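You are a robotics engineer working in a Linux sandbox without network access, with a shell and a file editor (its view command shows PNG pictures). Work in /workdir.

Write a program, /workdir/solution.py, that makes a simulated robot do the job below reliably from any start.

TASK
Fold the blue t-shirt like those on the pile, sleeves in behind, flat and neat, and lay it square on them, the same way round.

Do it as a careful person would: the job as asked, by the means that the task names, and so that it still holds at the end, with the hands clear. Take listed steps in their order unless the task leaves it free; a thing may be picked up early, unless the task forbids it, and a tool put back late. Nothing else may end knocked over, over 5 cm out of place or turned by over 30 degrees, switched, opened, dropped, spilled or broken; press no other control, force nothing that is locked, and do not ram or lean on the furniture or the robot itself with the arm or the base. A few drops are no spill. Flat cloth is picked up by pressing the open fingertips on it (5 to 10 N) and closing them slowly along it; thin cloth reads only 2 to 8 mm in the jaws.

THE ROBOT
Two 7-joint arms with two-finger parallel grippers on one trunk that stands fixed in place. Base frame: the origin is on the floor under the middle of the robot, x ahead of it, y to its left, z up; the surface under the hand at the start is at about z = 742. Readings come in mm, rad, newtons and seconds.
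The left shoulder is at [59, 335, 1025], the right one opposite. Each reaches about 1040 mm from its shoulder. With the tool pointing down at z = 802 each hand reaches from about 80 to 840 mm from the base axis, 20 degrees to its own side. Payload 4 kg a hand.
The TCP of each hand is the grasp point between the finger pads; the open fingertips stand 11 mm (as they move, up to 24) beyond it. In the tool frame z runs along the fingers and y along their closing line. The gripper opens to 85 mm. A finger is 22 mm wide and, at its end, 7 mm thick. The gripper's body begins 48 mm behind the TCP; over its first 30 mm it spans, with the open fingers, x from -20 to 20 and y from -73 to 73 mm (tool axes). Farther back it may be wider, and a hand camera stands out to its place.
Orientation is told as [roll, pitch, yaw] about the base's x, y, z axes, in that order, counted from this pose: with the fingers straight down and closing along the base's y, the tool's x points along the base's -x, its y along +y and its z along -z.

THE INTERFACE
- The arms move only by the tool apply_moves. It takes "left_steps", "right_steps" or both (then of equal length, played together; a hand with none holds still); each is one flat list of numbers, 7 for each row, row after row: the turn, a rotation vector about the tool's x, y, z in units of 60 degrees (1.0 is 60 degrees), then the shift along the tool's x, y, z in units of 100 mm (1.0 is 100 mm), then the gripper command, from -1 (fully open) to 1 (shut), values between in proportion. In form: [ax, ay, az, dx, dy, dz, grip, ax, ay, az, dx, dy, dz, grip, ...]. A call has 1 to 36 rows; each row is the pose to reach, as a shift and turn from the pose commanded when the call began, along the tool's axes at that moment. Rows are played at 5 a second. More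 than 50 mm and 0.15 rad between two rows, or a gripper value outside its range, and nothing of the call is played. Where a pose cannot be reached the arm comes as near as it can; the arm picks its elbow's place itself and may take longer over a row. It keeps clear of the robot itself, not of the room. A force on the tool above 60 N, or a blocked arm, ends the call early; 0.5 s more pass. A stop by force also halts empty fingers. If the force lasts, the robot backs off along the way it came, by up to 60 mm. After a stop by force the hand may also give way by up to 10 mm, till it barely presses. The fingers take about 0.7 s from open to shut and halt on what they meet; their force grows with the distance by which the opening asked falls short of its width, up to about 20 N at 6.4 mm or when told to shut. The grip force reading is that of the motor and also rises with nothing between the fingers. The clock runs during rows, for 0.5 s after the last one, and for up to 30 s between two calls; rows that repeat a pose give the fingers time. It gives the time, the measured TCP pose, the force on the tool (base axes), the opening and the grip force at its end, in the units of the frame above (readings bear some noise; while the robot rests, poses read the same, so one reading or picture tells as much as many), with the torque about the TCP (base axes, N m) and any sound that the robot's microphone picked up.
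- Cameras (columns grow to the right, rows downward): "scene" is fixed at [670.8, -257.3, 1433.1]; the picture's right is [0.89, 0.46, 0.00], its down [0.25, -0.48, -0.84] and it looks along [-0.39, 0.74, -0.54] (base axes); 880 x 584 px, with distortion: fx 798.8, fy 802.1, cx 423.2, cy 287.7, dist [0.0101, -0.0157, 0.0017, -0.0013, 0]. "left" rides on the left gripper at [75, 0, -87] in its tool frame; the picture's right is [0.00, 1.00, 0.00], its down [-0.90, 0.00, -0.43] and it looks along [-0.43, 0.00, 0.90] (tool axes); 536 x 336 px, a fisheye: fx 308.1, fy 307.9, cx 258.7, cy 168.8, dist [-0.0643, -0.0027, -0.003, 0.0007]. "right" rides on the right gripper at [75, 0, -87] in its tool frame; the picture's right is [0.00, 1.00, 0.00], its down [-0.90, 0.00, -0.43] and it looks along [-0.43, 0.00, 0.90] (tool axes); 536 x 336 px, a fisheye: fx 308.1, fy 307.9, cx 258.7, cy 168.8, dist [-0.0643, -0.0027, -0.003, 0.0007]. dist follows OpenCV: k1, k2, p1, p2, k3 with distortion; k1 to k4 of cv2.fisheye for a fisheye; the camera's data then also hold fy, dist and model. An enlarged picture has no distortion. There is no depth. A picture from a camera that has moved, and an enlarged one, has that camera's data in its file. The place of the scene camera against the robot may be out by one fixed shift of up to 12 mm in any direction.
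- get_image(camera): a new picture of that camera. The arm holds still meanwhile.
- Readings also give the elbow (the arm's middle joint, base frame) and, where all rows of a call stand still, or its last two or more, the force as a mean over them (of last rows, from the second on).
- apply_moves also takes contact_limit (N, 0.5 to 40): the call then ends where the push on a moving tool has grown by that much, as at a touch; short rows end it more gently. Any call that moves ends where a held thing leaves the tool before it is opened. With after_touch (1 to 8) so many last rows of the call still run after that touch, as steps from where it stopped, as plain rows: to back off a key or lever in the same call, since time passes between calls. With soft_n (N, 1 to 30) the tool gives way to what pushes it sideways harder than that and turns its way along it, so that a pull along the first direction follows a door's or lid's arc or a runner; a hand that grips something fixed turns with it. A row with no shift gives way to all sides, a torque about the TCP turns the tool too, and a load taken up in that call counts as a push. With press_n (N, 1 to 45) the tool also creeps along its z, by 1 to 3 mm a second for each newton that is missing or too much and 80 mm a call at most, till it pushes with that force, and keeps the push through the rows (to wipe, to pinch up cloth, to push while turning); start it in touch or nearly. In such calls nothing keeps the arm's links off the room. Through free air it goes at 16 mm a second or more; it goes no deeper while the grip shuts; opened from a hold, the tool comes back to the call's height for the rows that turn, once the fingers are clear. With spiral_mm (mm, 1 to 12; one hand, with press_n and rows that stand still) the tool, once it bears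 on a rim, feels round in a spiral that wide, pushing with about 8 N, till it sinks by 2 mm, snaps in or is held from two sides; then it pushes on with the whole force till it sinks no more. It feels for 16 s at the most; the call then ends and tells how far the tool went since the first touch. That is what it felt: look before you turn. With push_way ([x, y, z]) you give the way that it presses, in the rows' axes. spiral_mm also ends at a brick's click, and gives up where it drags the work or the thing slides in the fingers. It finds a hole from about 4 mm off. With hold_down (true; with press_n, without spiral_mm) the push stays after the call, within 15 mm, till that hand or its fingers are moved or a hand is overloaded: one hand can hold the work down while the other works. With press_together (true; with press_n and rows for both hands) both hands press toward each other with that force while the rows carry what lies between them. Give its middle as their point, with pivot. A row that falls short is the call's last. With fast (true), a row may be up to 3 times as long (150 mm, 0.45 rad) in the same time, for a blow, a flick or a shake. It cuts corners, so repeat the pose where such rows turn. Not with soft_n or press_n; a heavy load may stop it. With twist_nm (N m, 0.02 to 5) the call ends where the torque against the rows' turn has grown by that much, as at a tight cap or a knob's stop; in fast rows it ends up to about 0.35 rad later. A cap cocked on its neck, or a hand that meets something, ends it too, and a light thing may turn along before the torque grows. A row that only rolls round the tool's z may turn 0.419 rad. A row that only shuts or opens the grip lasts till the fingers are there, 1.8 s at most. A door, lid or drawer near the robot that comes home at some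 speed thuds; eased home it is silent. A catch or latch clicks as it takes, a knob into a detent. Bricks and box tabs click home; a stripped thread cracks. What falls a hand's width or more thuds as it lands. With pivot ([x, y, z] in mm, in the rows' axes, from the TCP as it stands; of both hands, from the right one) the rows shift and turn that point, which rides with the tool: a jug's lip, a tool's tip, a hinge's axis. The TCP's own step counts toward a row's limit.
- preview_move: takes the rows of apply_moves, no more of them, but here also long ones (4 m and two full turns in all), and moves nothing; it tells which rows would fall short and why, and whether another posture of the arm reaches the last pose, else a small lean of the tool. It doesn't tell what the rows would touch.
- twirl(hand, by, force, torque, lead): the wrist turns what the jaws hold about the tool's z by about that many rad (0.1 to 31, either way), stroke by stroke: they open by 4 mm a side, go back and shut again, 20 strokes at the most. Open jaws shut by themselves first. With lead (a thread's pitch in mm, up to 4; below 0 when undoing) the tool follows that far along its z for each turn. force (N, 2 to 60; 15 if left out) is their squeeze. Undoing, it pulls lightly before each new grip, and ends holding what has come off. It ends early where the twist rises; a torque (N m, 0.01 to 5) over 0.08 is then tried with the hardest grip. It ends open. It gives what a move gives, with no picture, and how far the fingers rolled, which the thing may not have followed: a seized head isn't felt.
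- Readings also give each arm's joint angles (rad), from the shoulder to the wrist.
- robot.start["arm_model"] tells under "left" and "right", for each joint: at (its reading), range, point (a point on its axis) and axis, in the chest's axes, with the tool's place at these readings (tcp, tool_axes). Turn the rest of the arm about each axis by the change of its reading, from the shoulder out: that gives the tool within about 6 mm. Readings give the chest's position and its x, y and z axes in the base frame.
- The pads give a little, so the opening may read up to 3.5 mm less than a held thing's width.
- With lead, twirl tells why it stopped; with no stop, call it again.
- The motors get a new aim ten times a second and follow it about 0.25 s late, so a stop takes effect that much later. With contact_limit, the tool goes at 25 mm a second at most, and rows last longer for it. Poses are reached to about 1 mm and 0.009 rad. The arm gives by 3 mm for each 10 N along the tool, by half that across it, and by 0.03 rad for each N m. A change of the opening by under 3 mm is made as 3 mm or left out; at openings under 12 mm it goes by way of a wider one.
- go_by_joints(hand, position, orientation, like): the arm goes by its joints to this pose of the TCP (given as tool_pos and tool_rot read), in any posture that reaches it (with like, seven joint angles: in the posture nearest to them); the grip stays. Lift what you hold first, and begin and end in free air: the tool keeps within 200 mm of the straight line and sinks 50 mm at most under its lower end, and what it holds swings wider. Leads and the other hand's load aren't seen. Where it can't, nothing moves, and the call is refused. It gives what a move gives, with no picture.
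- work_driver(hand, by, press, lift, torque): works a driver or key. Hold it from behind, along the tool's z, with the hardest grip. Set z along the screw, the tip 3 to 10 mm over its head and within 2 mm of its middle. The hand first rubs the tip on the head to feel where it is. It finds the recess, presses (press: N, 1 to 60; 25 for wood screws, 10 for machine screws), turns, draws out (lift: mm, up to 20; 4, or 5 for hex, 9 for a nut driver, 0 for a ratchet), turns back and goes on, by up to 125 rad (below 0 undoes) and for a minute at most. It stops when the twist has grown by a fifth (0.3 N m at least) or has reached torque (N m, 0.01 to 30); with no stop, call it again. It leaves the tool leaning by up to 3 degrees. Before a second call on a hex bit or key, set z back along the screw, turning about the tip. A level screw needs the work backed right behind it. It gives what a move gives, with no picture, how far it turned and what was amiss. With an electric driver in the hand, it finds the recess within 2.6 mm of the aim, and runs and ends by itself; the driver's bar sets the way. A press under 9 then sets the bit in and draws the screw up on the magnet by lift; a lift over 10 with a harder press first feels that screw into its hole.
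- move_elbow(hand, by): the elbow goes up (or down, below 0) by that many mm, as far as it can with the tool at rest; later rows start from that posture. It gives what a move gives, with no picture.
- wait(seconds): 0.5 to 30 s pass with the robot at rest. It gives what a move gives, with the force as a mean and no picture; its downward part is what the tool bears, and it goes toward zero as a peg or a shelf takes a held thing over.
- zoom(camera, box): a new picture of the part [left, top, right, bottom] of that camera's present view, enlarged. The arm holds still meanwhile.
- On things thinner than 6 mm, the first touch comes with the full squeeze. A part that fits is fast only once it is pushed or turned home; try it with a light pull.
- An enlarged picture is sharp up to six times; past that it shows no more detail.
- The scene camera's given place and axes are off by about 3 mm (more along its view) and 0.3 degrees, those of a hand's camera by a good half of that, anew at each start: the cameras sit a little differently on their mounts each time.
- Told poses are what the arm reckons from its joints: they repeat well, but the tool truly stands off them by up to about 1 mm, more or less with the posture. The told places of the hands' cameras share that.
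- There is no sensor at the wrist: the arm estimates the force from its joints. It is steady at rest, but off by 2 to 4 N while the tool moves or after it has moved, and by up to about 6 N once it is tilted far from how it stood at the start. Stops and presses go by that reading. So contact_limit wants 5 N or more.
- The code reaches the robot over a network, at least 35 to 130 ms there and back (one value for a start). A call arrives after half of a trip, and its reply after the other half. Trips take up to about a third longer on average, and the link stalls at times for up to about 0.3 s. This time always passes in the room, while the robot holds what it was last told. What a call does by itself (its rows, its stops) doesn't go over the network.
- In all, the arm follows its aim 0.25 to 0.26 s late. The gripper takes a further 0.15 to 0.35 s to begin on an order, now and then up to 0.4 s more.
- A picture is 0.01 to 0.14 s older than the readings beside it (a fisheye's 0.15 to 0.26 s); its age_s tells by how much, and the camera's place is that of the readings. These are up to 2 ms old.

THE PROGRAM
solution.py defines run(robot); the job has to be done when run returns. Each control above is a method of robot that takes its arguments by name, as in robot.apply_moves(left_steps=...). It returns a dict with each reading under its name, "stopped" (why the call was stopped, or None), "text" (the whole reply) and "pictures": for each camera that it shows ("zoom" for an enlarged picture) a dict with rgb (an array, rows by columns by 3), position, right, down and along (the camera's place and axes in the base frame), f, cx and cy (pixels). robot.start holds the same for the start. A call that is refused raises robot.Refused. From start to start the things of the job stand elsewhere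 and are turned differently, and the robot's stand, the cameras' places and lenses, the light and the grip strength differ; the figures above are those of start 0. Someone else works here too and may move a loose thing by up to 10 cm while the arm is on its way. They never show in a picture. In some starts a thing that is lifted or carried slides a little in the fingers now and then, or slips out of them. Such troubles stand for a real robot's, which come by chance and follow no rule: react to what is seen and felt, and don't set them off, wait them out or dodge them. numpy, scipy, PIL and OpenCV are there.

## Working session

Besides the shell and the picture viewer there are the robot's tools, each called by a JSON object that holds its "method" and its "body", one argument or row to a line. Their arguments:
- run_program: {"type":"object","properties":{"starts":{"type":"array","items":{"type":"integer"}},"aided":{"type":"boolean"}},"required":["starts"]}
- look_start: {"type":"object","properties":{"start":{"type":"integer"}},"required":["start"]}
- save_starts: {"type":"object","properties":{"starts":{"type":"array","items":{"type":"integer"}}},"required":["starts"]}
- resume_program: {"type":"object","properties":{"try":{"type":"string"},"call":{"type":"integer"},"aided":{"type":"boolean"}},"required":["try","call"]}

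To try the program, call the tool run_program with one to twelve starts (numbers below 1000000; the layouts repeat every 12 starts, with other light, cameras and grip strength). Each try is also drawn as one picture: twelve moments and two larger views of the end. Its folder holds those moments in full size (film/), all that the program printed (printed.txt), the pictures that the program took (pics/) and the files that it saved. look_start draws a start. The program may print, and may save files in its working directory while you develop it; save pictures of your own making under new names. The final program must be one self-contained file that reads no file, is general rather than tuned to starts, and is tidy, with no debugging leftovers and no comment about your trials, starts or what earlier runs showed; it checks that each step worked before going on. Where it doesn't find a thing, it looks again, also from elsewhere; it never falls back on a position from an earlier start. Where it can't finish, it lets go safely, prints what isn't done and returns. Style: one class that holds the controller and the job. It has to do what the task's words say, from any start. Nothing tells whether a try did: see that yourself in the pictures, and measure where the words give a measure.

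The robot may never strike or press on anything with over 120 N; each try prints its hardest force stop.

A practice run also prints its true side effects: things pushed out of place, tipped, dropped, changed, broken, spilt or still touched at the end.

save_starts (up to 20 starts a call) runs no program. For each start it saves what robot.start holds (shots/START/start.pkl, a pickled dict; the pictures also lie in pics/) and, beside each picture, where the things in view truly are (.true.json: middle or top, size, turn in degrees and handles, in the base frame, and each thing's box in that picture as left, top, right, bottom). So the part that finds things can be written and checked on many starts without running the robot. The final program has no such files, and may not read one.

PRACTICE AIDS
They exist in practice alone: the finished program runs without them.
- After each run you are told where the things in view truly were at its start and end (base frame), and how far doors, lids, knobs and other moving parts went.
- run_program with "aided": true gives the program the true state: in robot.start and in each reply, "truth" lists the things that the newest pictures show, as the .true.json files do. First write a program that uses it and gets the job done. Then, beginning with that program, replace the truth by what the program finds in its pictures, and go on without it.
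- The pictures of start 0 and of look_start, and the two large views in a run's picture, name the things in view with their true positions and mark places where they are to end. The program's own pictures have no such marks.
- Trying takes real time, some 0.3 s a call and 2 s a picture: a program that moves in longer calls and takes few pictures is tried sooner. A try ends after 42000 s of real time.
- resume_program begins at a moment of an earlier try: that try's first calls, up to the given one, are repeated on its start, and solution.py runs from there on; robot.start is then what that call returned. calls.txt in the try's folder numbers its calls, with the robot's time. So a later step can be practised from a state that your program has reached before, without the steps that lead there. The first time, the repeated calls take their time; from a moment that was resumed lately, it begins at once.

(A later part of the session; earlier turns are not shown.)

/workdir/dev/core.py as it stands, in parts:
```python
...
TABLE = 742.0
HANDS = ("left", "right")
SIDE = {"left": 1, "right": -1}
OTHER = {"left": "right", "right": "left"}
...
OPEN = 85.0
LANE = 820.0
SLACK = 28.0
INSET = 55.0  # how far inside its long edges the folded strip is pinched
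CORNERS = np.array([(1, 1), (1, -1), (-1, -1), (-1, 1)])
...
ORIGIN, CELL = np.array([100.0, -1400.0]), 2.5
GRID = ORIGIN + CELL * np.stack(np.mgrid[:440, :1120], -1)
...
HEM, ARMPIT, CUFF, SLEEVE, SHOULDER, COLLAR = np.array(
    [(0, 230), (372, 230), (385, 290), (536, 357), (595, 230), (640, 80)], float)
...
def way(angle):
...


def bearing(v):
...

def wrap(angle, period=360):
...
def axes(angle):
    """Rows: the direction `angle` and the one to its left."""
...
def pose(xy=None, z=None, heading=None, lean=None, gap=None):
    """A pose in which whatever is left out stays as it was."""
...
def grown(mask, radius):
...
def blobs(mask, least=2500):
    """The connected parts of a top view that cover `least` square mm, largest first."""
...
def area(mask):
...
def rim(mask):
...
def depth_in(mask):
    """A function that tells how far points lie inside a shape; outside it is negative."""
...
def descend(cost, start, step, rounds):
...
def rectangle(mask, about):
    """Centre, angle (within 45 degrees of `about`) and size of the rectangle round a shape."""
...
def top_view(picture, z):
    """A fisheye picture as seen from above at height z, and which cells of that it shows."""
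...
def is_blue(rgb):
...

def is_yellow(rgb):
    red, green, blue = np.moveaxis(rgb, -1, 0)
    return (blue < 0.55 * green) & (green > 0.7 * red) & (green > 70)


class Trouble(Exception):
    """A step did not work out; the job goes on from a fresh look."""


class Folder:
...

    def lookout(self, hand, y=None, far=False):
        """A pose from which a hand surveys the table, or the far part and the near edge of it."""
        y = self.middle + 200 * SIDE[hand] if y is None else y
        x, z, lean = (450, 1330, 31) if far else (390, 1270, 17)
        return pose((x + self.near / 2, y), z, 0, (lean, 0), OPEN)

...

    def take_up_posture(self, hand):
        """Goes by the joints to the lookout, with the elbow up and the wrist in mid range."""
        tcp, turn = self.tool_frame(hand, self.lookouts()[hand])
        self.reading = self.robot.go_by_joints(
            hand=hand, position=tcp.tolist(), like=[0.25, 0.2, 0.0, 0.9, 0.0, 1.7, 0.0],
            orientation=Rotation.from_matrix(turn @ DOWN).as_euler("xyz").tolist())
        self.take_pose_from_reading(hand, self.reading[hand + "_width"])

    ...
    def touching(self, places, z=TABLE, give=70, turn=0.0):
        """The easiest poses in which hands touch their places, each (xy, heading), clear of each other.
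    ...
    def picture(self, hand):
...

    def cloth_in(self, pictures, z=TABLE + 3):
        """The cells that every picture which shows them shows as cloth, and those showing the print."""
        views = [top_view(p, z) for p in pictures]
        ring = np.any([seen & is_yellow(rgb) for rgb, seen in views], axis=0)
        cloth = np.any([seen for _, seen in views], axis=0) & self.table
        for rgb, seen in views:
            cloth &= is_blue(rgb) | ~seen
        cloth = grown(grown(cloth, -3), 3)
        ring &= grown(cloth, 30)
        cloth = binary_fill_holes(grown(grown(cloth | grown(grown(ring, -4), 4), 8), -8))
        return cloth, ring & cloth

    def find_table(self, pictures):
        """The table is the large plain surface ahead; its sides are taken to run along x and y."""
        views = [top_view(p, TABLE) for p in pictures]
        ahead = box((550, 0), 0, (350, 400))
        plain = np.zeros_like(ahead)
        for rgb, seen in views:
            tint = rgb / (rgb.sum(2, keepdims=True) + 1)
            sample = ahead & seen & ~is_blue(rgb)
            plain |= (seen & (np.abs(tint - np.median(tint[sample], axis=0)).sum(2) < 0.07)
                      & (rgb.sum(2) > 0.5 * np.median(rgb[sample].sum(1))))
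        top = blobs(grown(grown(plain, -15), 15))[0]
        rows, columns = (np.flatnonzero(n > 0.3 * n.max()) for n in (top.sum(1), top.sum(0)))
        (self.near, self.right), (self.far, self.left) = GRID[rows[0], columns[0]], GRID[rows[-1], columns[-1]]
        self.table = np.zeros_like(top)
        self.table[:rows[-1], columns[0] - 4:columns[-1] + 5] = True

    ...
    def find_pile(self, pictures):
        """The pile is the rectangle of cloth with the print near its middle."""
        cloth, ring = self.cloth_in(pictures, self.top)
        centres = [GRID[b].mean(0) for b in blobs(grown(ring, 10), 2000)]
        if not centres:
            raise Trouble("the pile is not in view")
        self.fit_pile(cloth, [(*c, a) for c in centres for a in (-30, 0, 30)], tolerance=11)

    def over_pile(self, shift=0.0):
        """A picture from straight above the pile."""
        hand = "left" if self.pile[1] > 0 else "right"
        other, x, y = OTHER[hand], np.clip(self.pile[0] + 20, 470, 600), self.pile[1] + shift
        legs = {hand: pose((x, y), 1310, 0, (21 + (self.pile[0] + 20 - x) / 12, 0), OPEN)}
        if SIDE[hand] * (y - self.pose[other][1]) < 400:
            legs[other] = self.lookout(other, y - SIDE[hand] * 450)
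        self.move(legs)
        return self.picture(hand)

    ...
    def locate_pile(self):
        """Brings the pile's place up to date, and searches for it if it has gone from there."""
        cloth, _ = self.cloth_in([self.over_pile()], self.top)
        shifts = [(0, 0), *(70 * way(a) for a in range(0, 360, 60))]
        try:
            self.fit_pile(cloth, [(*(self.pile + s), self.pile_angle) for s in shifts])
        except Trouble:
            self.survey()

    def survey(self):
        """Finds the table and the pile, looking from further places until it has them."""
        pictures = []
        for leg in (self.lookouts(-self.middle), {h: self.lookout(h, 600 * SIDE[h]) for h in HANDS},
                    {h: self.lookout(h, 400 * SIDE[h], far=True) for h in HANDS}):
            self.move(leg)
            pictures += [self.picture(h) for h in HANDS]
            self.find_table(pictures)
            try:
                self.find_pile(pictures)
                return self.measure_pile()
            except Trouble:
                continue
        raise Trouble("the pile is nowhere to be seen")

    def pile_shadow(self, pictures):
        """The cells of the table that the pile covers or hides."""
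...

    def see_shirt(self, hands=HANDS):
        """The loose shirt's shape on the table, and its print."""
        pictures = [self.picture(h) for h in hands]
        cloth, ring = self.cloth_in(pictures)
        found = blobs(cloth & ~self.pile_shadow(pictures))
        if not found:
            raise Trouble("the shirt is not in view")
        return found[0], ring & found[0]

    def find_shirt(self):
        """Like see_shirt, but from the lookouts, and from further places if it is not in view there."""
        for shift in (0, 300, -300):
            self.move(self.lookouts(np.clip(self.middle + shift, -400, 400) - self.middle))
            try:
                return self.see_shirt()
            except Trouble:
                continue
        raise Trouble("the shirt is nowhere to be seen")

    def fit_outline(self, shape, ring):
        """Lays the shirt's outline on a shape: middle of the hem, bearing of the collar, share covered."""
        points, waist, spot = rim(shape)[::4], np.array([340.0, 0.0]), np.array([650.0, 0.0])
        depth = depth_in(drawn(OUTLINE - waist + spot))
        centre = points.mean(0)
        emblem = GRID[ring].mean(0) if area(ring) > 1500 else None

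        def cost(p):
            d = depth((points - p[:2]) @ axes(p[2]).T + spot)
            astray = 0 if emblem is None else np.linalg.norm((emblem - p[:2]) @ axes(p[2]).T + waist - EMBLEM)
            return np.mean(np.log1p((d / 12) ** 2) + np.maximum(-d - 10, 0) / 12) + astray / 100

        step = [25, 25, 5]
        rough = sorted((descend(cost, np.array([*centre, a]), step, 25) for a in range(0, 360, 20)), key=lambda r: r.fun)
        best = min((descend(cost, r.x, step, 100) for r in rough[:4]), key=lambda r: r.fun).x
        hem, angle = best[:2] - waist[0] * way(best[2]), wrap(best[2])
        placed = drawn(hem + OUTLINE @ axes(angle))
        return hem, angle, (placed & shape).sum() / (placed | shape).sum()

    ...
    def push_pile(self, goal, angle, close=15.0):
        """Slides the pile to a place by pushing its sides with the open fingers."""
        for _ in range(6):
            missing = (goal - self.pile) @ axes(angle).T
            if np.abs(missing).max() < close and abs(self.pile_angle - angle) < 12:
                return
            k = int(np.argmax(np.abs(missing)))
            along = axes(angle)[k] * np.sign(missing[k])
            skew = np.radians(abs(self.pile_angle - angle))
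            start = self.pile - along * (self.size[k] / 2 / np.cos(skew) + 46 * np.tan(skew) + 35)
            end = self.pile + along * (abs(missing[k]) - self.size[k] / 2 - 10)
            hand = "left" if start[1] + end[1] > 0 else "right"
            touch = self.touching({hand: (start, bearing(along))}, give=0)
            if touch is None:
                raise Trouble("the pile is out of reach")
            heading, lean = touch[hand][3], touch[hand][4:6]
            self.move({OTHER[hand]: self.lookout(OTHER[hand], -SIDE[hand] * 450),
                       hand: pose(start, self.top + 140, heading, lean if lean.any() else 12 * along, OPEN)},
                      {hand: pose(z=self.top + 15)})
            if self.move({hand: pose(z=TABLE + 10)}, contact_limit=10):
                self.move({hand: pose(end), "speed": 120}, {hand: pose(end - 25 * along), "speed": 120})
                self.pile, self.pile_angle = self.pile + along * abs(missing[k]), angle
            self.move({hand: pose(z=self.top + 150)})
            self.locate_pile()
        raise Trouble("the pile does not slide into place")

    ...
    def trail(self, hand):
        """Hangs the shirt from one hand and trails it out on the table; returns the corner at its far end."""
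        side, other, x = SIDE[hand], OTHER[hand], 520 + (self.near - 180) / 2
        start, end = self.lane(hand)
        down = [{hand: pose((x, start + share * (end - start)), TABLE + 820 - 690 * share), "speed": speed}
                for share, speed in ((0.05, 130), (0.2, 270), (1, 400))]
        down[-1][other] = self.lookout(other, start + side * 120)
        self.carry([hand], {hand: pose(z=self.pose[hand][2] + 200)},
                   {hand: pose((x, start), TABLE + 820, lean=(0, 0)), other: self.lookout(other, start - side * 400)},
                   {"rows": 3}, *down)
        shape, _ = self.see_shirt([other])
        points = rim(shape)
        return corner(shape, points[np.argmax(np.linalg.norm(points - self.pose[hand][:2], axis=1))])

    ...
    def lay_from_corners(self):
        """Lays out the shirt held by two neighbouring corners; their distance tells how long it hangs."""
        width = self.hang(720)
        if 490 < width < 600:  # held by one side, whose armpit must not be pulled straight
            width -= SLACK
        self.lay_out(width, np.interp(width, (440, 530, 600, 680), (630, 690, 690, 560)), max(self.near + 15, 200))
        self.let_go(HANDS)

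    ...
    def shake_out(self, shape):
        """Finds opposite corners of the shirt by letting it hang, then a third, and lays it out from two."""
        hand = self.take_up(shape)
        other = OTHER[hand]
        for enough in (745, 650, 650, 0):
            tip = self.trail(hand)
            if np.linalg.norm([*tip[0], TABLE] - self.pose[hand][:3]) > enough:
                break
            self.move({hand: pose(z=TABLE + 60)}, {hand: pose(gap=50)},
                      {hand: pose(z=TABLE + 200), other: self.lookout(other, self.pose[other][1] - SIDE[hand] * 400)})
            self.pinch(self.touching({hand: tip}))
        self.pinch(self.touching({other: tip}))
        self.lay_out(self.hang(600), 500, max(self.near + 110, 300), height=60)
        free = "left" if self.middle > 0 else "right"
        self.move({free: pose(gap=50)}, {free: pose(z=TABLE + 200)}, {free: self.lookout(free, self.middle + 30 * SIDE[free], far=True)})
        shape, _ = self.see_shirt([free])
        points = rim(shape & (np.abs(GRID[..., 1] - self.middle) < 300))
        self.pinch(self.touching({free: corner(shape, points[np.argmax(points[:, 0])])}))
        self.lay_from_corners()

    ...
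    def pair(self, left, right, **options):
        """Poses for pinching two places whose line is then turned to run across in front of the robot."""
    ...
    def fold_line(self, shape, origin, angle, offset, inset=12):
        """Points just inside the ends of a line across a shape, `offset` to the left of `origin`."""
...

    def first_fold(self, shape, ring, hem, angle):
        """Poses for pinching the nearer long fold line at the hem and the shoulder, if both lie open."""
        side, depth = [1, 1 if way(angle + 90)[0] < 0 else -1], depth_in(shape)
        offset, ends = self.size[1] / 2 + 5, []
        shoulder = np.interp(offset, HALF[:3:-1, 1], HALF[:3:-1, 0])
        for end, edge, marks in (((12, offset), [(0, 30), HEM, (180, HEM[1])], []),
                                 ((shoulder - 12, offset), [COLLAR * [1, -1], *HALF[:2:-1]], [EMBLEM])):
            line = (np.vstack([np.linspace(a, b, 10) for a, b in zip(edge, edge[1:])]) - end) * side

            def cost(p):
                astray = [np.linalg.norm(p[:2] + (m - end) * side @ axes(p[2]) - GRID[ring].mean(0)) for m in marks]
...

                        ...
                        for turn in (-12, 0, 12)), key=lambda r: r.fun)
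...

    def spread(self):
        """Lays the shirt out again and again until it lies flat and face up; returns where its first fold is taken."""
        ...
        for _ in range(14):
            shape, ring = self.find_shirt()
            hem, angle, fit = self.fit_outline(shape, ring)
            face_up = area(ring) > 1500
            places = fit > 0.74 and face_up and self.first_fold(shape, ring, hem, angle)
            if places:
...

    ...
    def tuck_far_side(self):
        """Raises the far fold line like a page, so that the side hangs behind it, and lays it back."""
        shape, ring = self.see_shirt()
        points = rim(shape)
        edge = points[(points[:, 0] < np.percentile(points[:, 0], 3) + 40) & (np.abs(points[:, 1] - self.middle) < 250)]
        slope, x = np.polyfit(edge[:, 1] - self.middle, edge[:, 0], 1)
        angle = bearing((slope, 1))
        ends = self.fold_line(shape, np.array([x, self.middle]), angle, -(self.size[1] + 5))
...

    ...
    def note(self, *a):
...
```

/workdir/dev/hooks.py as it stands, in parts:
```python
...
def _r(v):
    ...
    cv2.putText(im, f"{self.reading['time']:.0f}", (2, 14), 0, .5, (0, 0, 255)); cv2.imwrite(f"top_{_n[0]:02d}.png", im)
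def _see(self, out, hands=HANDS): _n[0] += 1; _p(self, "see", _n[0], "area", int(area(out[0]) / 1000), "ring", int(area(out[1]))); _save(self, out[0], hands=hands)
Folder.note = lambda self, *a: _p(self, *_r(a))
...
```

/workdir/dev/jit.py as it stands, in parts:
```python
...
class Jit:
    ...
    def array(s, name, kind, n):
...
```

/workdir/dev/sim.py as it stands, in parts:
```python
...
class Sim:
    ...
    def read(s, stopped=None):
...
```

View /workdir/v/a.png

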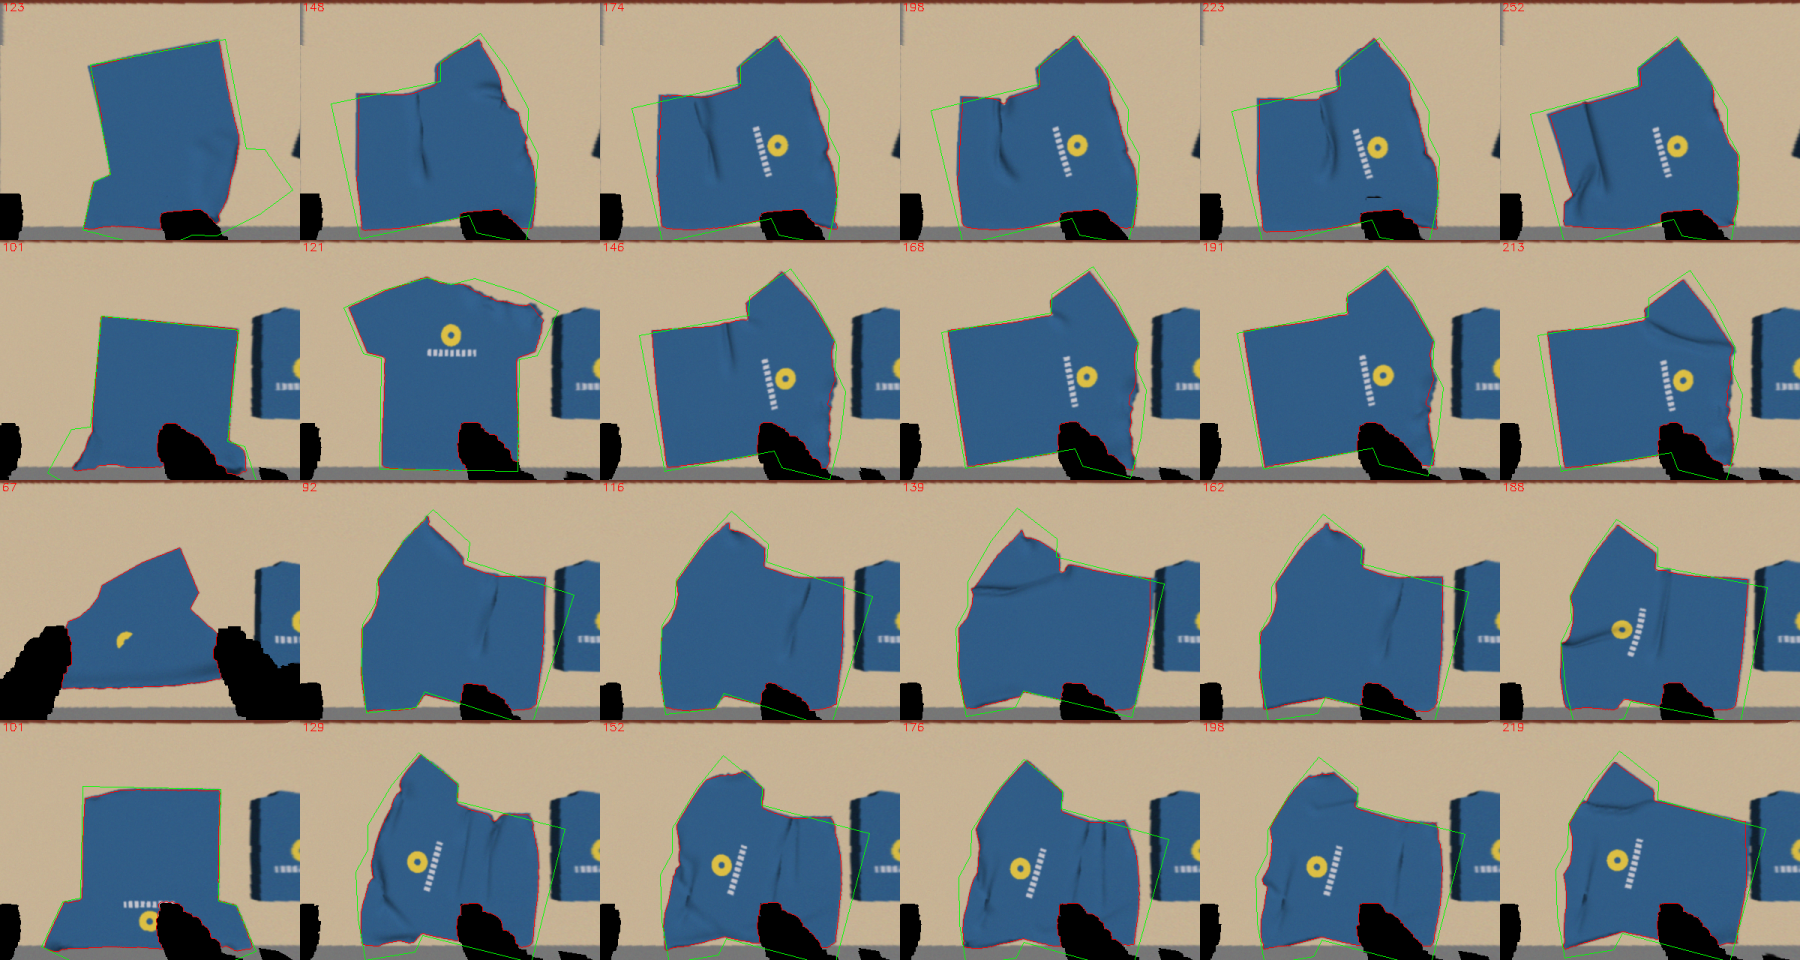

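```bash
cd /workdir; cat > dev/real.py <<'EOF'
import sys,glob,json,numpy as np,cv2,os
sys.path.insert(0,'/workdir/dev')
def load(f):
    p=json.load(open(f[:-4]+'.json')); p={k:np.array(v) if isinstance(v,list) else v for k,v in p.items()}; p['rgb']=cv2.imread(f)[...,::-1].copy(); return p
EOF
python3 - <<'EOF'
import sys; sys.path.insert(0,'dev')
from real import *; import core
from core import *
ims=[]
for f,z in (("006_start7/pics/036_right",745),("006_start7/pics/037_left",745),("006_start8/pics/008_right",781),("006_start8/pics/036_left",781),("006_start19/pics/047_right",781),("006_start31/pics/038_right",781)):
    p=load(f'runs/{f}.png'); rgb,seen=top_view(p,z); ring=is_yellow(rgb)&seen&grown(is_blue(rgb),20)
    for b in blobs(grown(ring,5),1500)[:1]:
        c=GRID[b&ring].mean(0); i,j=((c-ORIGIN)/CELL).astype(int); crop=rgb[i-60:i+60,j-60:j+60]
        r=np.linalg.norm(GRID-c,axis=2); near=(r<135)&seen; base=np.median(rgb[near&is_blue(rgb)],axis=0)
        print(f,c.round(),area(b&ring),base, np.percentile(rgb[near&(r>45)],[50,90,95,99],axis=0).round().tolist())
        ims.append(cv2.resize(crop[::-1,::-1,::-1].astype(np.uint8),(300,300),interpolation=cv2.INTER_CUBIC))
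cv2.imwrite('v/a.png',np.hstack(ims))
EOF
```

```text
006_start7/pics/036_right [ 432. -238.] 2056.25 [ 67. 105. 141.] [[75.0, 116.0, 152.0], [221.0, 208.0, 190.0], [225.0, 213.0, 203.0], [229.0, 231.0, 238.0]]
006_start7/pics/037_left [ 426. -262.] 1593.75 [ 67.  98. 127.] [[82.0, 117.0, 148.0], [213.0, 195.0, 172.0], [214.0, 197.0, 180.0], [216.0, 208.0, 212.0]]
006_start8/pics/008_right [ 438. -350.] 2093.75 [ 52.  90. 124.] [[52.0, 90.0, 125.0], [85.0, 114.0, 146.0], [165.0, 176.0, 187.0], [209.0, 208.0, 212.0]]
006_start8/pics/036_left [ 447. -407.] 1187.5 [ 70. 111. 147.] [[71.0, 112.0, 149.0], [120.0, 147.0, 171.0], [190.0, 201.0, 214.0], [229.0, 233.0, 239.0]]
006_start19/pics/047_right [ 511. -580.] 1500.0 [ 74. 118. 147.] [[74.0, 118.0, 148.0], [98.0, 135.0, 163.0], [179.0, 189.0, 193.0], [240.0, 234.0, 228.0]]
006_start31/pics/038_right [ 509. -580.] 1056.25 [ 71. 116. 144.] [[71.0, 116.0, 145.0], [90.0, 133.0, 160.0], [158.0, 176.0, 179.0], [210.0, 213.0, 213.0]]
```

View /workdir/v/a.png

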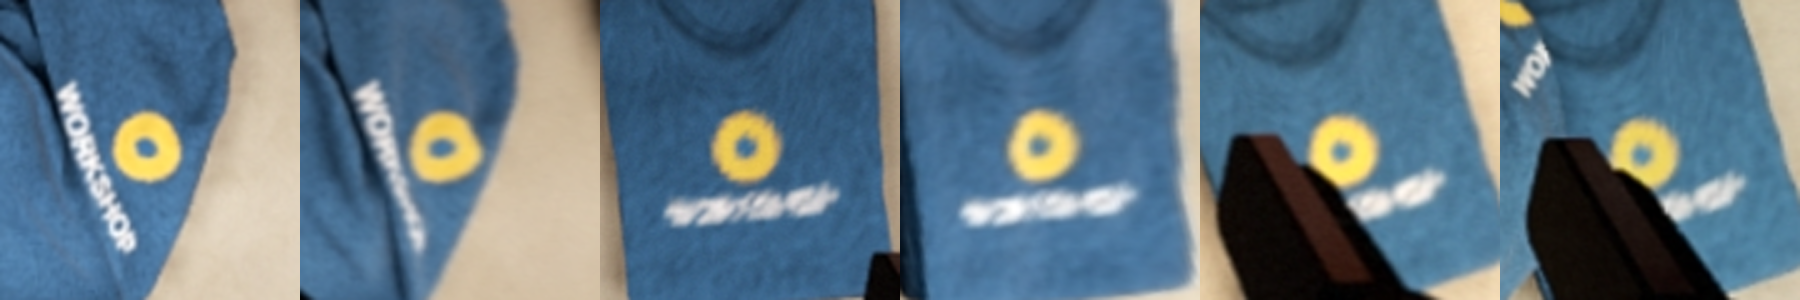

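```bash
cd /workdir; python3 - <<'EOF'
import sys; sys.path.insert(0,'dev')
from real import *; import core
from core import *
out=[]
for f in sorted(glob.glob('shots/*/pics/000_[lr]*t.png'))+sorted(glob.glob('runs/00[46]*/pics/0[0-9][1-9]_[lr]*t.png')):
    im=cv2.GaussianBlur(cv2.imread(f)[...,::-1].astype(np.float32),(0,0),.7); r,g,b=np.moveaxis(im,-1,0)
    tab=(r>120)&(b>.62*g)&(r>b+15)&(g>.75*r); blue=is_blue(im)&(b>60)&(r<.7*b)
    if tab.sum()<5000: continue
    y=(b<.7*g)&(g>.7*r)&(g>90)&(cv2.dilate(blue.astype(np.uint8),np.ones((15,15)))>0); y=cv2.erode(y.astype(np.uint8),np.ones((2,2)))>0
    out.append((np.percentile((b/g)[tab],2),np.median((b/g)[tab]),np.median((b/g)[y]) if y.sum()>40 else np.nan, np.median(((b-r)/(b+r))[blue]) if blue.sum()>500 else np.nan, np.median(g[tab]),np.percentile(((b-r)/(b+r))[tab],98)))
out=np.array(out); print(len(out)); print("tab2% tabmed ring blue bright tabblue"); print(np.nanpercentile(out,[0,5,50,95,100],axis=0).round(2))
EOF
```

```text
82
tab2% tabmed ring blue bright tabblue
[[ 6.8000e-01  7.5000e-01  4.4000e-01  2.3000e-01  1.3482e+02 -1.7000e-01]
 [ 7.1000e-01  7.7000e-01  4.8000e-01  2.6000e-01  1.4295e+02 -1.3000e-01]
 [ 7.7000e-01  8.3000e-01  5.2000e-01  3.3000e-01  1.7662e+02 -8.0000e-02]
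 [ 8.1000e-01  8.7000e-01  5.9000e-01  4.0000e-01  2.0401e+02 -5.0000e-02]
 [ 8.3000e-01  8.8000e-01  6.4000e-01  4.1000e-01  2.3569e+02 -4.0000e-02]]<stdin>:10: RuntimeWarning: divide by zero encountered in divide
<stdin>:10: RuntimeWarning: invalid value encountered in divide
```

```bash
cd /workdir; cat > dev/ed.py <<'EOF'
class Ed:
    def __init__(s,f='/workdir/dev/core.py'): s.f=f; s.s=open(f).read()
    def rep(s,a,b,n=1):
        assert s.s.count(a)==n,(a,s.s.count(a)); s.s=s.s.replace(a,b)
    def between(s,a,b,new):
        assert s.s.count(a)==1,(a,s.s.count(a)); i=s.s.index(a); j=s.s.index(b,i+1); s.s=s.s[:i]+new+s.s[j:]
    def save(s): open(s.f,'w').write(s.s)
EOF
python3 - <<'EOF'
import sys; sys.path.insert(0,'dev')
from ed import Ed
e=Ed(); rep,between=e.rep,e.between
between('def is_yellow(','class Trouble','''def print_in(rgb, seen):
    """The yellow and the pale cells of a top view, judged against the table and the cloth in it."""
    red, green, blue = np.moveaxis(rgb, -1, 0)
    cloth = seen & is_blue(rgb)
    bright = seen & ~cloth & (green > 90) & (green > 0.7 * red)
    if not cloth.any() or not bright.any():
        return cloth & False, cloth & False
    yellow = bright & (blue < 0.8 * np.median(blue[bright] / green[bright]) * green)
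    return yellow, seen & ~yellow & (red > 1.4 * np.median(red[cloth]) + 30)


def read_print(ring, pale):
    """The middle of the ring and, from the line of text below it, the bearing of the collar; or None."""
    found = blobs(ring, 2300)
    if not found:
        return None
    centre = GRID[found[0]].mean(0)
    text = GRID[pale] - centre
    text = text[np.abs(np.linalg.norm(text, axis=1) - 85) < 40]
    for _ in range(2):
        if len(text) * CELL ** 2 < 1200:
            return None
        along, across = np.linalg.svd(text - text.mean(0), full_matrices=False)[2]
        text = text[np.abs(text @ across - np.median(text @ across)) < 22]
    if np.ptp(text @ along) < 140:
        return None
    return centre, bearing(-across * np.sign(text.mean(0) @ across))


''')
between('    def lookout(self','    def take_up_posture','''    def lookout(self, y, depth=330.0):
        """A pose whose camera sees, clear of the fingers, the table around `depth` behind its near edge."""
        x = self.near + depth
        stand = min(x - 60, 520)
        return pose((stand, y), 1290, 0, (12.5 + bearing((680, x - stand - 35)), 0), OPEN)

    def lookouts(self, shift=0.0):
        """A leg to poses from which the two hands between them see the table's whole depth."""
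        y = self.middle + shift
        return {"left": self.lookout(y + 190, 205), "right": self.lookout(y - 190, 560)}

''')
rep('''{h: self.lookout(h, 600 * SIDE[h]) for h in HANDS},
                    {h: self.lookout(h, 400 * SIDE[h], far=True) for h in HANDS}):''','''{h: self.lookout(600 * SIDE[h]) for h in HANDS},
                    {"left": self.lookout(200, 560), "right": self.lookout(-200, 205)}):''')
rep('self.lookout(other, y - SIDE[hand] * 450)','self.lookout(y - SIDE[hand] * 450)')
rep('self.lookout(OTHER[hand], -SIDE[hand] * 450)','self.lookout(-SIDE[hand] * 450)')
rep('self.lookout(other, start + side * 120)','self.lookout(start + side * 120, x - self.near)')
rep('self.lookout(other, start - side * 400)','self.lookout(start - side * 400)')
rep('self.lookout(other, self.pose[other][1] - SIDE[hand] * 400)','self.lookout(self.pose[other][1] - SIDE[hand] * 400)')
rep('self.lookout(free, self.middle + 30 * SIDE[free], far=True)','self.lookout(self.middle + 30 * SIDE[free], 430)')
between('    def cloth_in(self','    def find_table','''    def cloth_in(self, pictures, z=TABLE + 3):
        """The cells that every picture which shows them shows as cloth, and the yellow and pale ones of them."""
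        views = [top_view(p, z) for p in pictures]
        ring, pale = np.any([print_in(*view) for view in views], axis=0)
        cloth = np.any([seen for _, seen in views], axis=0) & self.table
        for rgb, seen in views:
            cloth &= is_blue(rgb) | ~seen
        cloth = grown(grown(cloth, -3), 3)
        ring = grown(grown(ring & grown(cloth, 30), -4), 4)
        cloth = binary_fill_holes(grown(grown(cloth | ring, 8), -8))
        return cloth, ring, pale & grown(cloth, -12)

''')
rep('cloth, ring = self.cloth_in(pictures, self.top)','cloth, ring, _ = self.cloth_in(pictures, self.top)')
rep('cloth, _ = self.cloth_in([self.over_pile()], self.top)','cloth = self.cloth_in([self.over_pile()], self.top)[0]')
between('    def see_shirt(self','    def find_shirt','''    def see_shirt(self, hands=HANDS):
        """The loose shirt's shape on the table, whether any of its ring shows, and its print if all of that does."""
        pictures = [self.picture(h) for h in hands]
        cloth, ring, pale = self.cloth_in(pictures)
        found = blobs(cloth & ~self.pile_shadow(pictures))
        if not found:
            raise Trouble("the shirt is not in view")
        return found[0], area(ring & found[0]) > 800, read_print(ring & found[0], pale & found[0])

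''')
rep('def fit_outline(self, shape, ring):','def fit_outline(self, shape, emblem):')
rep('''        emblem = GRID[ring].mean(0) if area(ring) > 1500 else None
''','')
rep('np.linalg.norm((emblem - p[:2])','np.linalg.norm((emblem[0] - p[:2])')
rep('''        rough = sorted((descend(cost, np.array([*centre, a]), step, 25) for a in range(0, 360, 20)), key=lambda r: r.fun)
''','''        angles = range(0, 360, 20) if emblem is None else emblem[1] + np.arange(-30, 31, 15)
        rough = sorted((descend(cost, np.array([*centre, a]), step, 25) for a in angles), key=lambda r: r.fun)
''')
rep('shape, _ = self.see_shirt([other])','shape = self.see_shirt([other])[0]')
rep('shape, _ = self.see_shirt([free])','shape = self.see_shirt([free])[0]')
rep('''        if 490 < width < 600:  # held by one side, whose armpit must not be pulled straight
            width -= SLACK
''','')
rep('\nSLACK = 28.0','')
rep('(440, 530, 600, 680), (630, 690, 690, 560)','(460, 530, 630, 690), (630, 690, 690, 560)')
between('    def first_fold(self','    def spread(self','''    def first_fold(self, shape, emblem, hem, angle):
        """Poses for pinching the nearer long fold line at the hem and the shoulder, if both lie open."""
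        side, depth = 1 if way(angle + 90)[0] < 0 else -1, depth_in(shape)
        offset = self.size[1] / 2 + 5
        shoulder = self.fold_line(shape, *emblem, side * offset)[1]
        edge = np.vstack([np.linspace((0, 30), HEM, 10), np.linspace(HEM, (180, HEM[1]), 10)])
        edge = (edge - (12, offset)) * (1, side)
        best = min((descend(lambda p: np.minimum(np.abs(depth(p[:2] + edge @ axes(p[2]))), 30).mean(),
                            np.r_[hem + (12, side * offset) @ axes(angle), angle + turn], [15, 15, 5], 150)
                    for turn in (-12, 0, 12)), key=lambda r: r.fun)
        self.note("part", best.x, best.fun, shoulder, (shoulder - emblem[0]) @ way(emblem[1]))
        if best.fun > 11 or not 115 < (shoulder - emblem[0]) @ way(emblem[1]) < 200:
            return None
        bottom = best.x[:2] + (12 - depth(best.x[None, :2])) * way(best.x[2])
        return self.pair(*[(bottom, best.x[2]), (shoulder, emblem[1])][::-side], give=20)

''')
rep('''            shape, ring = self.find_shirt()
            hem, angle, fit = self.fit_outline(shape, ring)
            face_up = area(ring) > 1500
            places = fit > 0.74 and face_up and self.first_fold(shape, ring, hem, angle)''','''            shape, face_up, emblem = self.find_shirt()
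            hem, angle, fit = self.fit_outline(shape, emblem)
            places = fit > 0.74 and emblem and self.first_fold(shape, emblem, hem, angle)''')
rep('''        shape, ring = self.see_shirt()
        points = rim(shape)''','''        shape, _, emblem = self.see_shirt()
        points = rim(shape)''')
rep('''        shape, ring = self.see_shirt()
        centre, angle, size = rectangle(shape, 90)
        if (GRID[ring].mean(0) - centre) @ way(angle) < 0:
            angle -= 180
''','''        shape, _, emblem = self.see_shirt()
        if emblem is None:
            raise Trouble("the print does not show on the folded strip")
        centre, angle, size = rectangle(shape, emblem[1])
''')
e.save()
h=Ed('dev/hooks.py'); h.rep('"ring", int(area(out[1])))','"ring", out[1], _r(out[2]))'); h.save()
EOF
(G=1 ./loc "0 1 2 4 5 6 7 8 9 10" limit=300 ); grep -h "part" sim/{0,1,2,4,5,6,7,8,9,10}/log.txt | awk '{printf "%s/%s ", $7,$NF}'
```

```text
RESULT 1 bad t=215 awake=102 over(near,far,right,left)=[1, 20, 8, 33] neck=[183, 73] up=1.00 top=83 pile=30/1 maxF=15 KB=4000 wall=34 warn: ['arms close']  r:h+ r:s- l:h+ l:s+ l:h+ r:s+ l:142,10 r:157,606 l:-125,15 r:-118,619 l:-180,270&-53,270 r:90,264&207,265
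RESULT 0 bad t=300 awake=184 over(near,far,right,left)=[-30, -15, -485, 903] neck=[72, 994] up=0.99 top=28 pile=198/-8 maxF=64 KB=7000 wall=51 warn: ['FORCE STOP']  l:15,609 l:h-&-159,0 r:290,557&245,587 l:s- l:h+ r:s+&294,555 l:142,10 r:142,613 l:151,6 l:s- r:h+ l:s+ l:s- r:-179,18 l:-149,616 r:-89,10 l:131,620 r:h+ l:-105,617&-193,606
RESULT 2 bad t=300 awake=151 over(near,far,right,left)=[-173, 110, -371, 697] neck=[124, 354] up=0.10 top=43 pile=0/0 maxF=16 KB=7000 wall=45 warn: ['unreach']  l:-115,609 l:42,6&80,15 l:s- r:h+ l:s+ l:s+ r:h+ l:s+ r:h+ l:s+ r:h+ l:s+ r:h+ l:s+&295,545 r:h+ l:h+
RESULT 4 bad t=222 awake=114 over(near,far,right,left)=[10, 24, 53, 37] neck=[199, 61] up=1.00 top=81 pile=10/-0 maxF=15 KB=7000 wall=35 warn: ['arms close']  l:-78,585&-87,623 l:123,0&h+ r:s- l:s+ l:s- r:h- l:-154,602 r:-143,20 l:123,615 r:125,16 l:-221,256&-90,259 r:218,265&90,259
RESULT 6 OK t=160 awake=84 over(near,far,right,left)=[-18, 11, 6, 5] neck=[184, -23] up=1.00 top=89 pile=0/0 maxF=16 KB=4000 wall=27 warn: ['arms close']  l:-224,114 l:s+ r:h- l:s- l:-153,597 r:-133,5 l:115,609 r:138,8 l:-207,254&-90,264 r:63,275&198,270
RESULT 5 bad t=300 awake=173 over(near,far,right,left)=[88, -169, -291, 645] neck=[-105, 176] up=1.00 top=24 pile=273/-1 maxF=20 KB=7000 wall=49 warn: ['arms close']  l:230,141&153,598 l:h- l:s+ r:h- l:s- l:-165,607 r:-142,10 l:103,634 r:124,10 l:106,614 l:h- r:s+ l:-300,558&s- l:h+ r:s+ l:142,10 r:155,612 l:-129,7 r:-118,619 l:-80,275&-207,281 r:218,265&90,270
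RESULT 7 bad t=300 awake=153 over(near,far,right,left)=[-15, 279, -430, 824] neck=[-76, 661] up=1.00 top=112 pile=16/-0 maxF=20 KB=7000 wall=50 warn: ['arms close']  l:-145,475&-157,506&-121,522 l:h+ r:s- l:s+ l:s- r:h- l:-154,602 r:-142,10 l:123,615 r:134,16 l:-207,264&-85,272 r:94,272&212,273 l:-177,370 l:h+ r:-289,559&s- l:261,567 l:-295,546&s- r:h-
RESULT 8 bad t=252 awake=148 over(near,far,right,left)=[-13, 19, 32, 12] neck=[185, 5] up=1.00 top=83 pile=0/0 maxF=19 KB=7000 wall=41 warn: ['arms close']  l:-101,617 l:h+ r:s- l:226,496 l:h- r:s- l:h- r:s- l:h- r:s- l:h+ r:s+ l:138,8 r:154,602 l:-150,5 r:-136,616 l:-221,273&-90,264 r:220,257&85,257
RESULT 9 bad t=252 awake=122 over(near,far,right,left)=[-7, 14, 17, 12] neck=[183, -13] up=1.00 top=80 pile=9/-0 maxF=15 KB=4000 wall=38 warn: ['arms close']  r:-45,498&-22,553&17,561 r:h+ l:s- l:s+ l:s+ r:h+ l:s- r:h- l:-151,605 r:-125,10 l:123,615 r:143,16 l:-207,254&-81,265 r:85,272&207,275
RESULT 10 bad t=233 awake=134 over(near,far,right,left)=[3, 22, 32, 2] neck=[179, -11] up=1.00 top=84 pile=1/-0 maxF=24 KB=7000 wall=38 warn: ['arms close']  l:215,119 l:-285,569&s- r:h+ l:s+ l:s+ r:h+ l:h+ r:h- l:s- r:h- l:-157,606 r:-142,10 l:118,619 r:134,16 l:-207,275&-90,270 r:221,274&90,270
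6.1/161.62 6.32/161.67 1.33/84.47 1.2/161.36 1.46/75.58 2.99/141.21 2.73/132.58 3.37/159.71 7.7/158.43 1.18/87.67 1.63/155.09 1.7/94.44 1.98/156.87 5.08/160.54 5.91/159.6 
```

```bash
cd /workdir; grep -h '!!' sim/{0,1,2,4,5,6,7,8,9,10}/out.txt | cut -c1-130; for s in 0 2 5 7; do echo == $s; grep -h -B3 "TROUBLE" sim/$s/log.txt | grep -v "in tuck\|in lay_on" | cut -c1-200 | head -12; done; grep "fit\|pinch" sim/2/log.txt | tail -12
```

```text
!! 141.3 FORCE STOP [array([374., 653., 787.]), array([374., -31., 807.])]
!! 182.6 arms close [-13.   2.   4.] [array([ 584.,  -65., 1146.]), array([ 442.,  -72., 1147.])]
!! 235.9 unreach left [ 520.  598. 1046.] 0.175 [-3.05 -0.94 -1.55  1.1  -1.    1.86  0.54]
!! 254.7 unreach left [597. 590. 935.] 0.186 [-3.05 -1.19 -1.51  1.05 -1.27  1.81 -0.25]
!! 181.3 arms close [23.  4.  2.] [array([ 407.,  173., 1094.]), array([ 583.,  169., 1093.])]
!! 295.6 arms close [15.  0.  1.] [array([541., 406., 865.]), array([386., 386., 867.])]
!! 146.9 arms close [7. 4. 2.] [array([ 417.,  175., 1094.]), array([ 566.,  166., 1093.])]
!! 153.9 arms close [24.  4.  2.] [array([ 514., -255.,  945.]), array([ 523., -409.,  946.])]
!! 180.3 arms close [-12.   4.   2.] [array([ 450.,  108., 1180.]), array([ 612.,  100., 1178.])]
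!! 229.8 arms close [15.  2.  3.] [array([ 495., -350., 1098.]), array([ 501., -244., 1300.])]
!! 236.3 arms close [13.  1.  2.] [array([ 607.,   53., 1111.]), array([ 433.,   54., 1110.])]
!! 211.2 arms close [-13.   4.   2.] [array([ 451.,   86., 1182.]), array([ 611.,   80., 1180.])]
!! 23.1 arms close [14.  1.  3.] [array([ 478.,  174., 1061.]), array([ 513.,   26., 1298.])]
!! 218.5 arms close [25.  4.  2.] [array([ 388.,  244., 1002.]), array([ 556.,  235., 1002.])]
== 0
[22 t=137.1]   mv l[840, 659, 1282, 88, 0, 0, 0] F-6,-1 w2.6 r[840, -37, 1282, 91, 0, 0, 0] F5,-2 w2.6  
[22 t=137.1] > lay_out 684.65 500 355
[23 t=141.3]   mv l[374, 653, 762, 88, 0, 0, 0] F-5,1 w2.6 r[374, -31, 782, 91, 0, 0, 0] F5,63 w2.6 ('CUT', 'force', []) 
[23 t=141.3] TROUBLE in lay_out a move with the shirt in hand was cut short
--
[47 t=282.5]   mv l[367, 501, 1290, 0, 14, 0, 85] F0,0 w85.0 r[520, 121, 1290, 0, 30, 0, 85] F-0,1 w85.0  
[47 t=282.5] see 15 area 168 ring True [[458, 437], 84.43]
[47 t=282.5] > pinch None
[47 t=282.5] TROUBLE in pinch the cloth is out of reach
== 2
[39 t=229.8]   mv l[192, -4, 751, 37, 0, 0, 0] F-0,0 w2.6  
[39 t=229.8] > trail left
[41 t=236.7]   mv l[539, 557, 1021, 32, 0, 0, 0] F-0,-1 w2.6 r[457, -64, 1290, 0, 20, 3, 85] F-0,0 w85.0 ('CUT', None, ['row']) 
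[41 t=236.7] TROUBLE in trail a move with the shirt in hand was cut short
[41 t=236.7] TROUBLE in shake_out a move with the shirt in hand was cut short
--
[42 t=249.5]   mv l[579, 553, 952, 40, 2, 0, 20] F0,-1 w20.0 ('CUT', None, ['row']) 
[42 t=249.5] > trail left
[42 t=250.3]   mv l[587, 533, 1018, 38, 2, 0, 20] F-0,1 w20.0 r[520, 60, 1289, 0, 33, 5, 85] F-1,1 w85.0 ('CUT', None, ['row']) 
[42 t=250.3] TROUBLE in trail a move with the shirt in hand was cut short
[42 t=250.3] TROUBLE in shake_out a move with the shirt in hand was cut short
--
== 5
[26 t=157.0]   mv l[375, 548, 1290, 0, 14, 0, 85] F0,2 w85.0 r[520, 168, 1290, 0, 31, 0, 85] F1,1 w85.0  
[26 t=157.0] see 9 area 162 ring True [[484, 493], 87.06]
[26 t=157.0] > pinch None
[26 t=157.0] TROUBLE in pinch the cloth is out of reach
== 7
[30 t=208.1]   mv r[535, -609, 1310, 0, 21, 0, 85] F1,1 w85.0  
[30 t=209.3]   mv r[535, -429, 1310, 0, 21, 0, 85] F-0,-0 w85.0  
[30 t=209.3] pile [530, -541] 24.91 [349, 272] 776.0
[31 t=209.3] TROUBLE in measure_pile the pile is not in view
--
[32 t=212.8]   mv r[539, -614, 1310, 0, 21, 0, 85] F0,2 w85.0  
[32 t=214.0]   mv r[539, -434, 1310, 0, 21, 0, 85] F0,0 w85.0  
[32 t=214.0] pile [530, -540] 21.77 [349, 272] 789.0
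[33 t=214.0] TROUBLE in measure_pile the pile is not in view
--
[33 t=218.0]   mv r[556, -653, 1310, 0, 21, 0, 85] F-1,-0 w85.0  
[33 t=219.2]   mv r[556, -473, 1310, 0, 21, 0, 85] F-2,-1 w85.0  
[38 t=224.0] fit [395, -78] 84.03 0.82
[39 t=224.0] > pinch {'l': [192, -4, 742, 37, 0, 0]}
[42 t=240.2] fit [2, 421] -11.22 0.4
[42 t=240.2] > pinch {'l': [614, 590, 742, 49, 0, 0]}
[43 t=253.3] fit [3, 421] -11.27 0.4
[43 t=253.3] > pinch {'l': [597, 589, 742, 76, 0, 0]}
[43 t=267.1] fit [3, 422] -11.87 0.4
[44 t=267.1] > pinch {'l': [584, 592, 742, 89, 0, 0]}
[44 t=281.1] fit [2, 420] -11.16 0.4
[44 t=281.1] > pinch {'l': [620, 591, 742, 42, 0, 0]}
[45 t=294.1] fit [3, 422] -11.04 0.4
[45 t=294.1] > pinch {'l': [618, 590, 742, 44, 0, 0]}
```

```bash
cd /workdir; cat > /tmp/t.py <<'EOF'
import sys,pickle; sys.path.insert(0,'dev')
from core import *
class R: start=pickle.load(open('shots/3/start.pkl','rb'))
f=Folder(R)
for angle,ys in ((90,(250,290,320)),(-90,(350,390,420))):
  for y in ys:
    for x0 in (320,355,400):
      out=[]
      for inset,give in ((55,25),(55,45),(55,65),(30,25),(30,45)):
        a,b=np.array([x0+inset,y]),np.array([x0+278-inset,y]); l,r=(a,b) if angle>0 else (b,a)
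        p=f.touching({"left":(l,angle+90),"right":(r,angle+90)},z=TABLE+3,give=give,turn=-angle)
        out.append("      -        " if p is None else "/".join(f"{wrap(q[3],180):3.0f},{q[4:6]@way(wrap(q[3],180)):3.0f}" for q in p.values()))
      print(angle,y,x0," | ".join(out))
EOF
python3 /tmp/t.py
```

```text
90 250 320       -         |       -         |  43,  0/ 43,  8 |   0,  0/ 25, 12 |  30,  4/ 30, 12
90 250 355       -         |       -         |  65,  0/ 65, 16 |   0,  8/  8, 20 |  15,  8/ 30, 16
90 250 400       -         |       -         |  43,  0/ 65, 20 |   0, 16/ 17, 24 |  15, 16/ 30, 24
90 290 320       -         |       -         |  65,  0/ 65, 16 |       -         |  15,  0/ 30, 20
90 290 355       -         |       -         |  65,  0/ 65, 20 |   8,  8/ 25, 24 |  15,  8/ 45, 20
90 290 400       -         |       -         |  43,  0/ 65, 24 |   0, 12/ 25, 28 |  15, 16/ 45, 28
90 320 320       -         |       -         |  65,  0/ 65, 20 |       -         |  30,  0/ 45, 24
90 320 355       -         |  45,  0/ 45, 24 |  65,  0/ 65, 24 |       -         |  30,  0/ 45, 28
90 320 400       -         |       -         |  43,  0/ 65, 28 |       -         |  15, 12/ 45, 32
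-90 350 320   0,  0/ 17, 12 |   0,  0/ 15, 12 |   0,  0/ 22, 12 |   0, 12/  8, 12 |  15,-12/-45,-24
-90 350 355   0,  0/ 17, 16 |   0,  0/ 15, 16 |   0,  0/ 22, 16 |   0, 16/ 17, 12 |   0, 12/ 30, 12
-90 350 400   0,  0/ 17, 20 |   0,  0/ 15, 20 |   0,  0/ 22, 20 |   0, 12/ 25, 16 |   0, 12/ 30, 16
-90 390 320   0,  4/ 25, 20 |   0,  4/ 30, 20 |   0,  4/ 22, 20 |       -         |   0,  4/ 30, 16
-90 390 355   0,  4/ 25, 24 |   0,  4/ 30, 20 |   0,  0/ 43, 40 |   0, 12/ 25, 20 |   0, 16/ 30, 20
-90 390 400   0,  8/ 17, 32 |   0,  0/ 30, 24 |   0,  8/ 22, 28 |  -0, 12/ 17, 28 | -15, 20/ 30, 24
-90 420 320       -         |   0,  4/ 45, 20 |   0,-16/-65,-32 |       -         |   0,  4/ 45, 20
-90 420 355   0,  8/ 25, 32 |   0,  0/ 45, 44 |   0,  0/ 43, 48 |       -         |   0,  0/ 45, 48
-90 420 400   0,  8/ 17, 44 |   0,  8/ 30, 32 |   0,  0/ 43, 40 |   0, 12/ 25, 32 |   0, 16/ 30, 28
```

```bash
cd /workdir; grep -A28 "> lay_on_pile" sim/7/log.txt | cut -c1-170 | head -50
```

```text
[23 t=157.9] > lay_on_pile
[23 t=159.8]   mv r[535, -573, 1310, 0, 21, 0, 85] F-1,1 w85.0  
[24 t=159.8] pile [515, -573] 17.99 [349, 272] 776.0
[24 t=159.8] > push_pile [515, -442] 0.0
[24 t=162.4]   mv l[450, 450, 1290, 0, 14, 0, 85] F0,0 w85.0 r[515, -766, 791, -90, 0, 12, 85] F-1,-0 w85.0  
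[24 t=164.6]   mv r[515, -766, 752, -90, 0, 12, 85] F-2,-1 w85.0  
[24 t=167.0]   mv r[515, -613, 752, -90, 0, 12, 85] F1,0 w85.0  
[24 t=168.2]   mv r[515, -613, 926, -90, 0, 12, 85] F-0,-0 w85.0  
[24 t=170.4]   mv r[535, -442, 1310, 0, 21, 0, 85] F-0,1 w85.0  
[24 t=170.4] pile [503, -448] 0.63 [349, 272] 776.0
[24 t=171.8]   mv l[325, 230, 1290, 0, 14, 0, 85] F-1,1 w85.0 r[520, -150, 1290, 0, 27, 0, 85] F0,-1 w85.0  
[24 t=171.8] see 9 area 174 ring True [[473, 178], 87.71]
[24 t=171.8] > pinch {'l': [379, 0, 748, 0, 19, 0], 'r': [547, 0, 748, 0, -19, 0]}
[24 t=175.0]   mv l[379, 0, 748, 0, 19, 0, 36] F1,-1 w36.0 r[547, 0, 748, 0, -19, 0, 36] F-0,2 w36.0  
[24 t=175.8]   mv l[379, 0, 745, 0, 19, 0, 36] F-1,8 w36.0 r[547, 0, 746, 0, -19, 0, 36] F2,7 w36.0  
[25 t=178.2]   mv l[379, 0, 755, 0, 19, 0, 0] F0,-1 w5.2 r[547, 0, 756, 0, -19, 0, 0] F-1,-1 w5.2  
[27 t=185.1]   mv l[705, -361, 1165, -89, 0, 0, 0] F-0,-1 w5.2 r[707, -531, 1165, -89, 0, 0, 0] F0,-1 w5.2  
[28 t=188.9]   mv l[335, -365, 794, -89, 0, 0, 0] F-1,-0 w5.2 r[337, -535, 794, -89, 0, 0, 0] F2,-1 w5.2  
[28 t=193.6]   mv l[325, 230, 1290, 0, 14, 0, 85] F0,0 w85.0 r[520, -150, 1290, 0, 27, 0, 85] F-0,2 w85.0  
[28 t=193.6] > push_pile [515, -573] 18.12
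[28 t=196.0]   mv l[450, 450, 1290, 0, 14, 0, 85] F-2,-0 w85.0 r[443, -265, 791, -71, 3, -11, 85] F1,-1 w85.0  
[28 t=198.2]   mv r[443, -265, 752, -71, 3, -11, 85] F-0,-1 w85.0  
[29 t=200.4]   mv r[488, -401, 752, -71, 3, -11, 85] F0,0 w85.0  
[30 t=201.6]   mv r[488, -401, 926, -71, 3, -11, 85] F-0,-1 w85.0  
[30 t=204.4]   mv r[561, -564, 1310, 0, 21, 0, 85] F1,-1 w85.0  
[30 t=206.2]   mv l[325, 190, 1290, 0, 14, 0, 85] F-1,1 w85.0 r[520, -190, 1290, 0, 27, 0, 85] F1,0 w85.0  
[30 t=206.2] pile [515, -519] 8.88 [349, 272] 776.0
[30 t=208.1]   mv r[535, -609, 1310, 0, 21, 0, 85] F1,1 w85.0  
[30 t=209.3]   mv r[535, -429, 1310, 0, 21, 0, 85] F-0,-0 w85.0  
```

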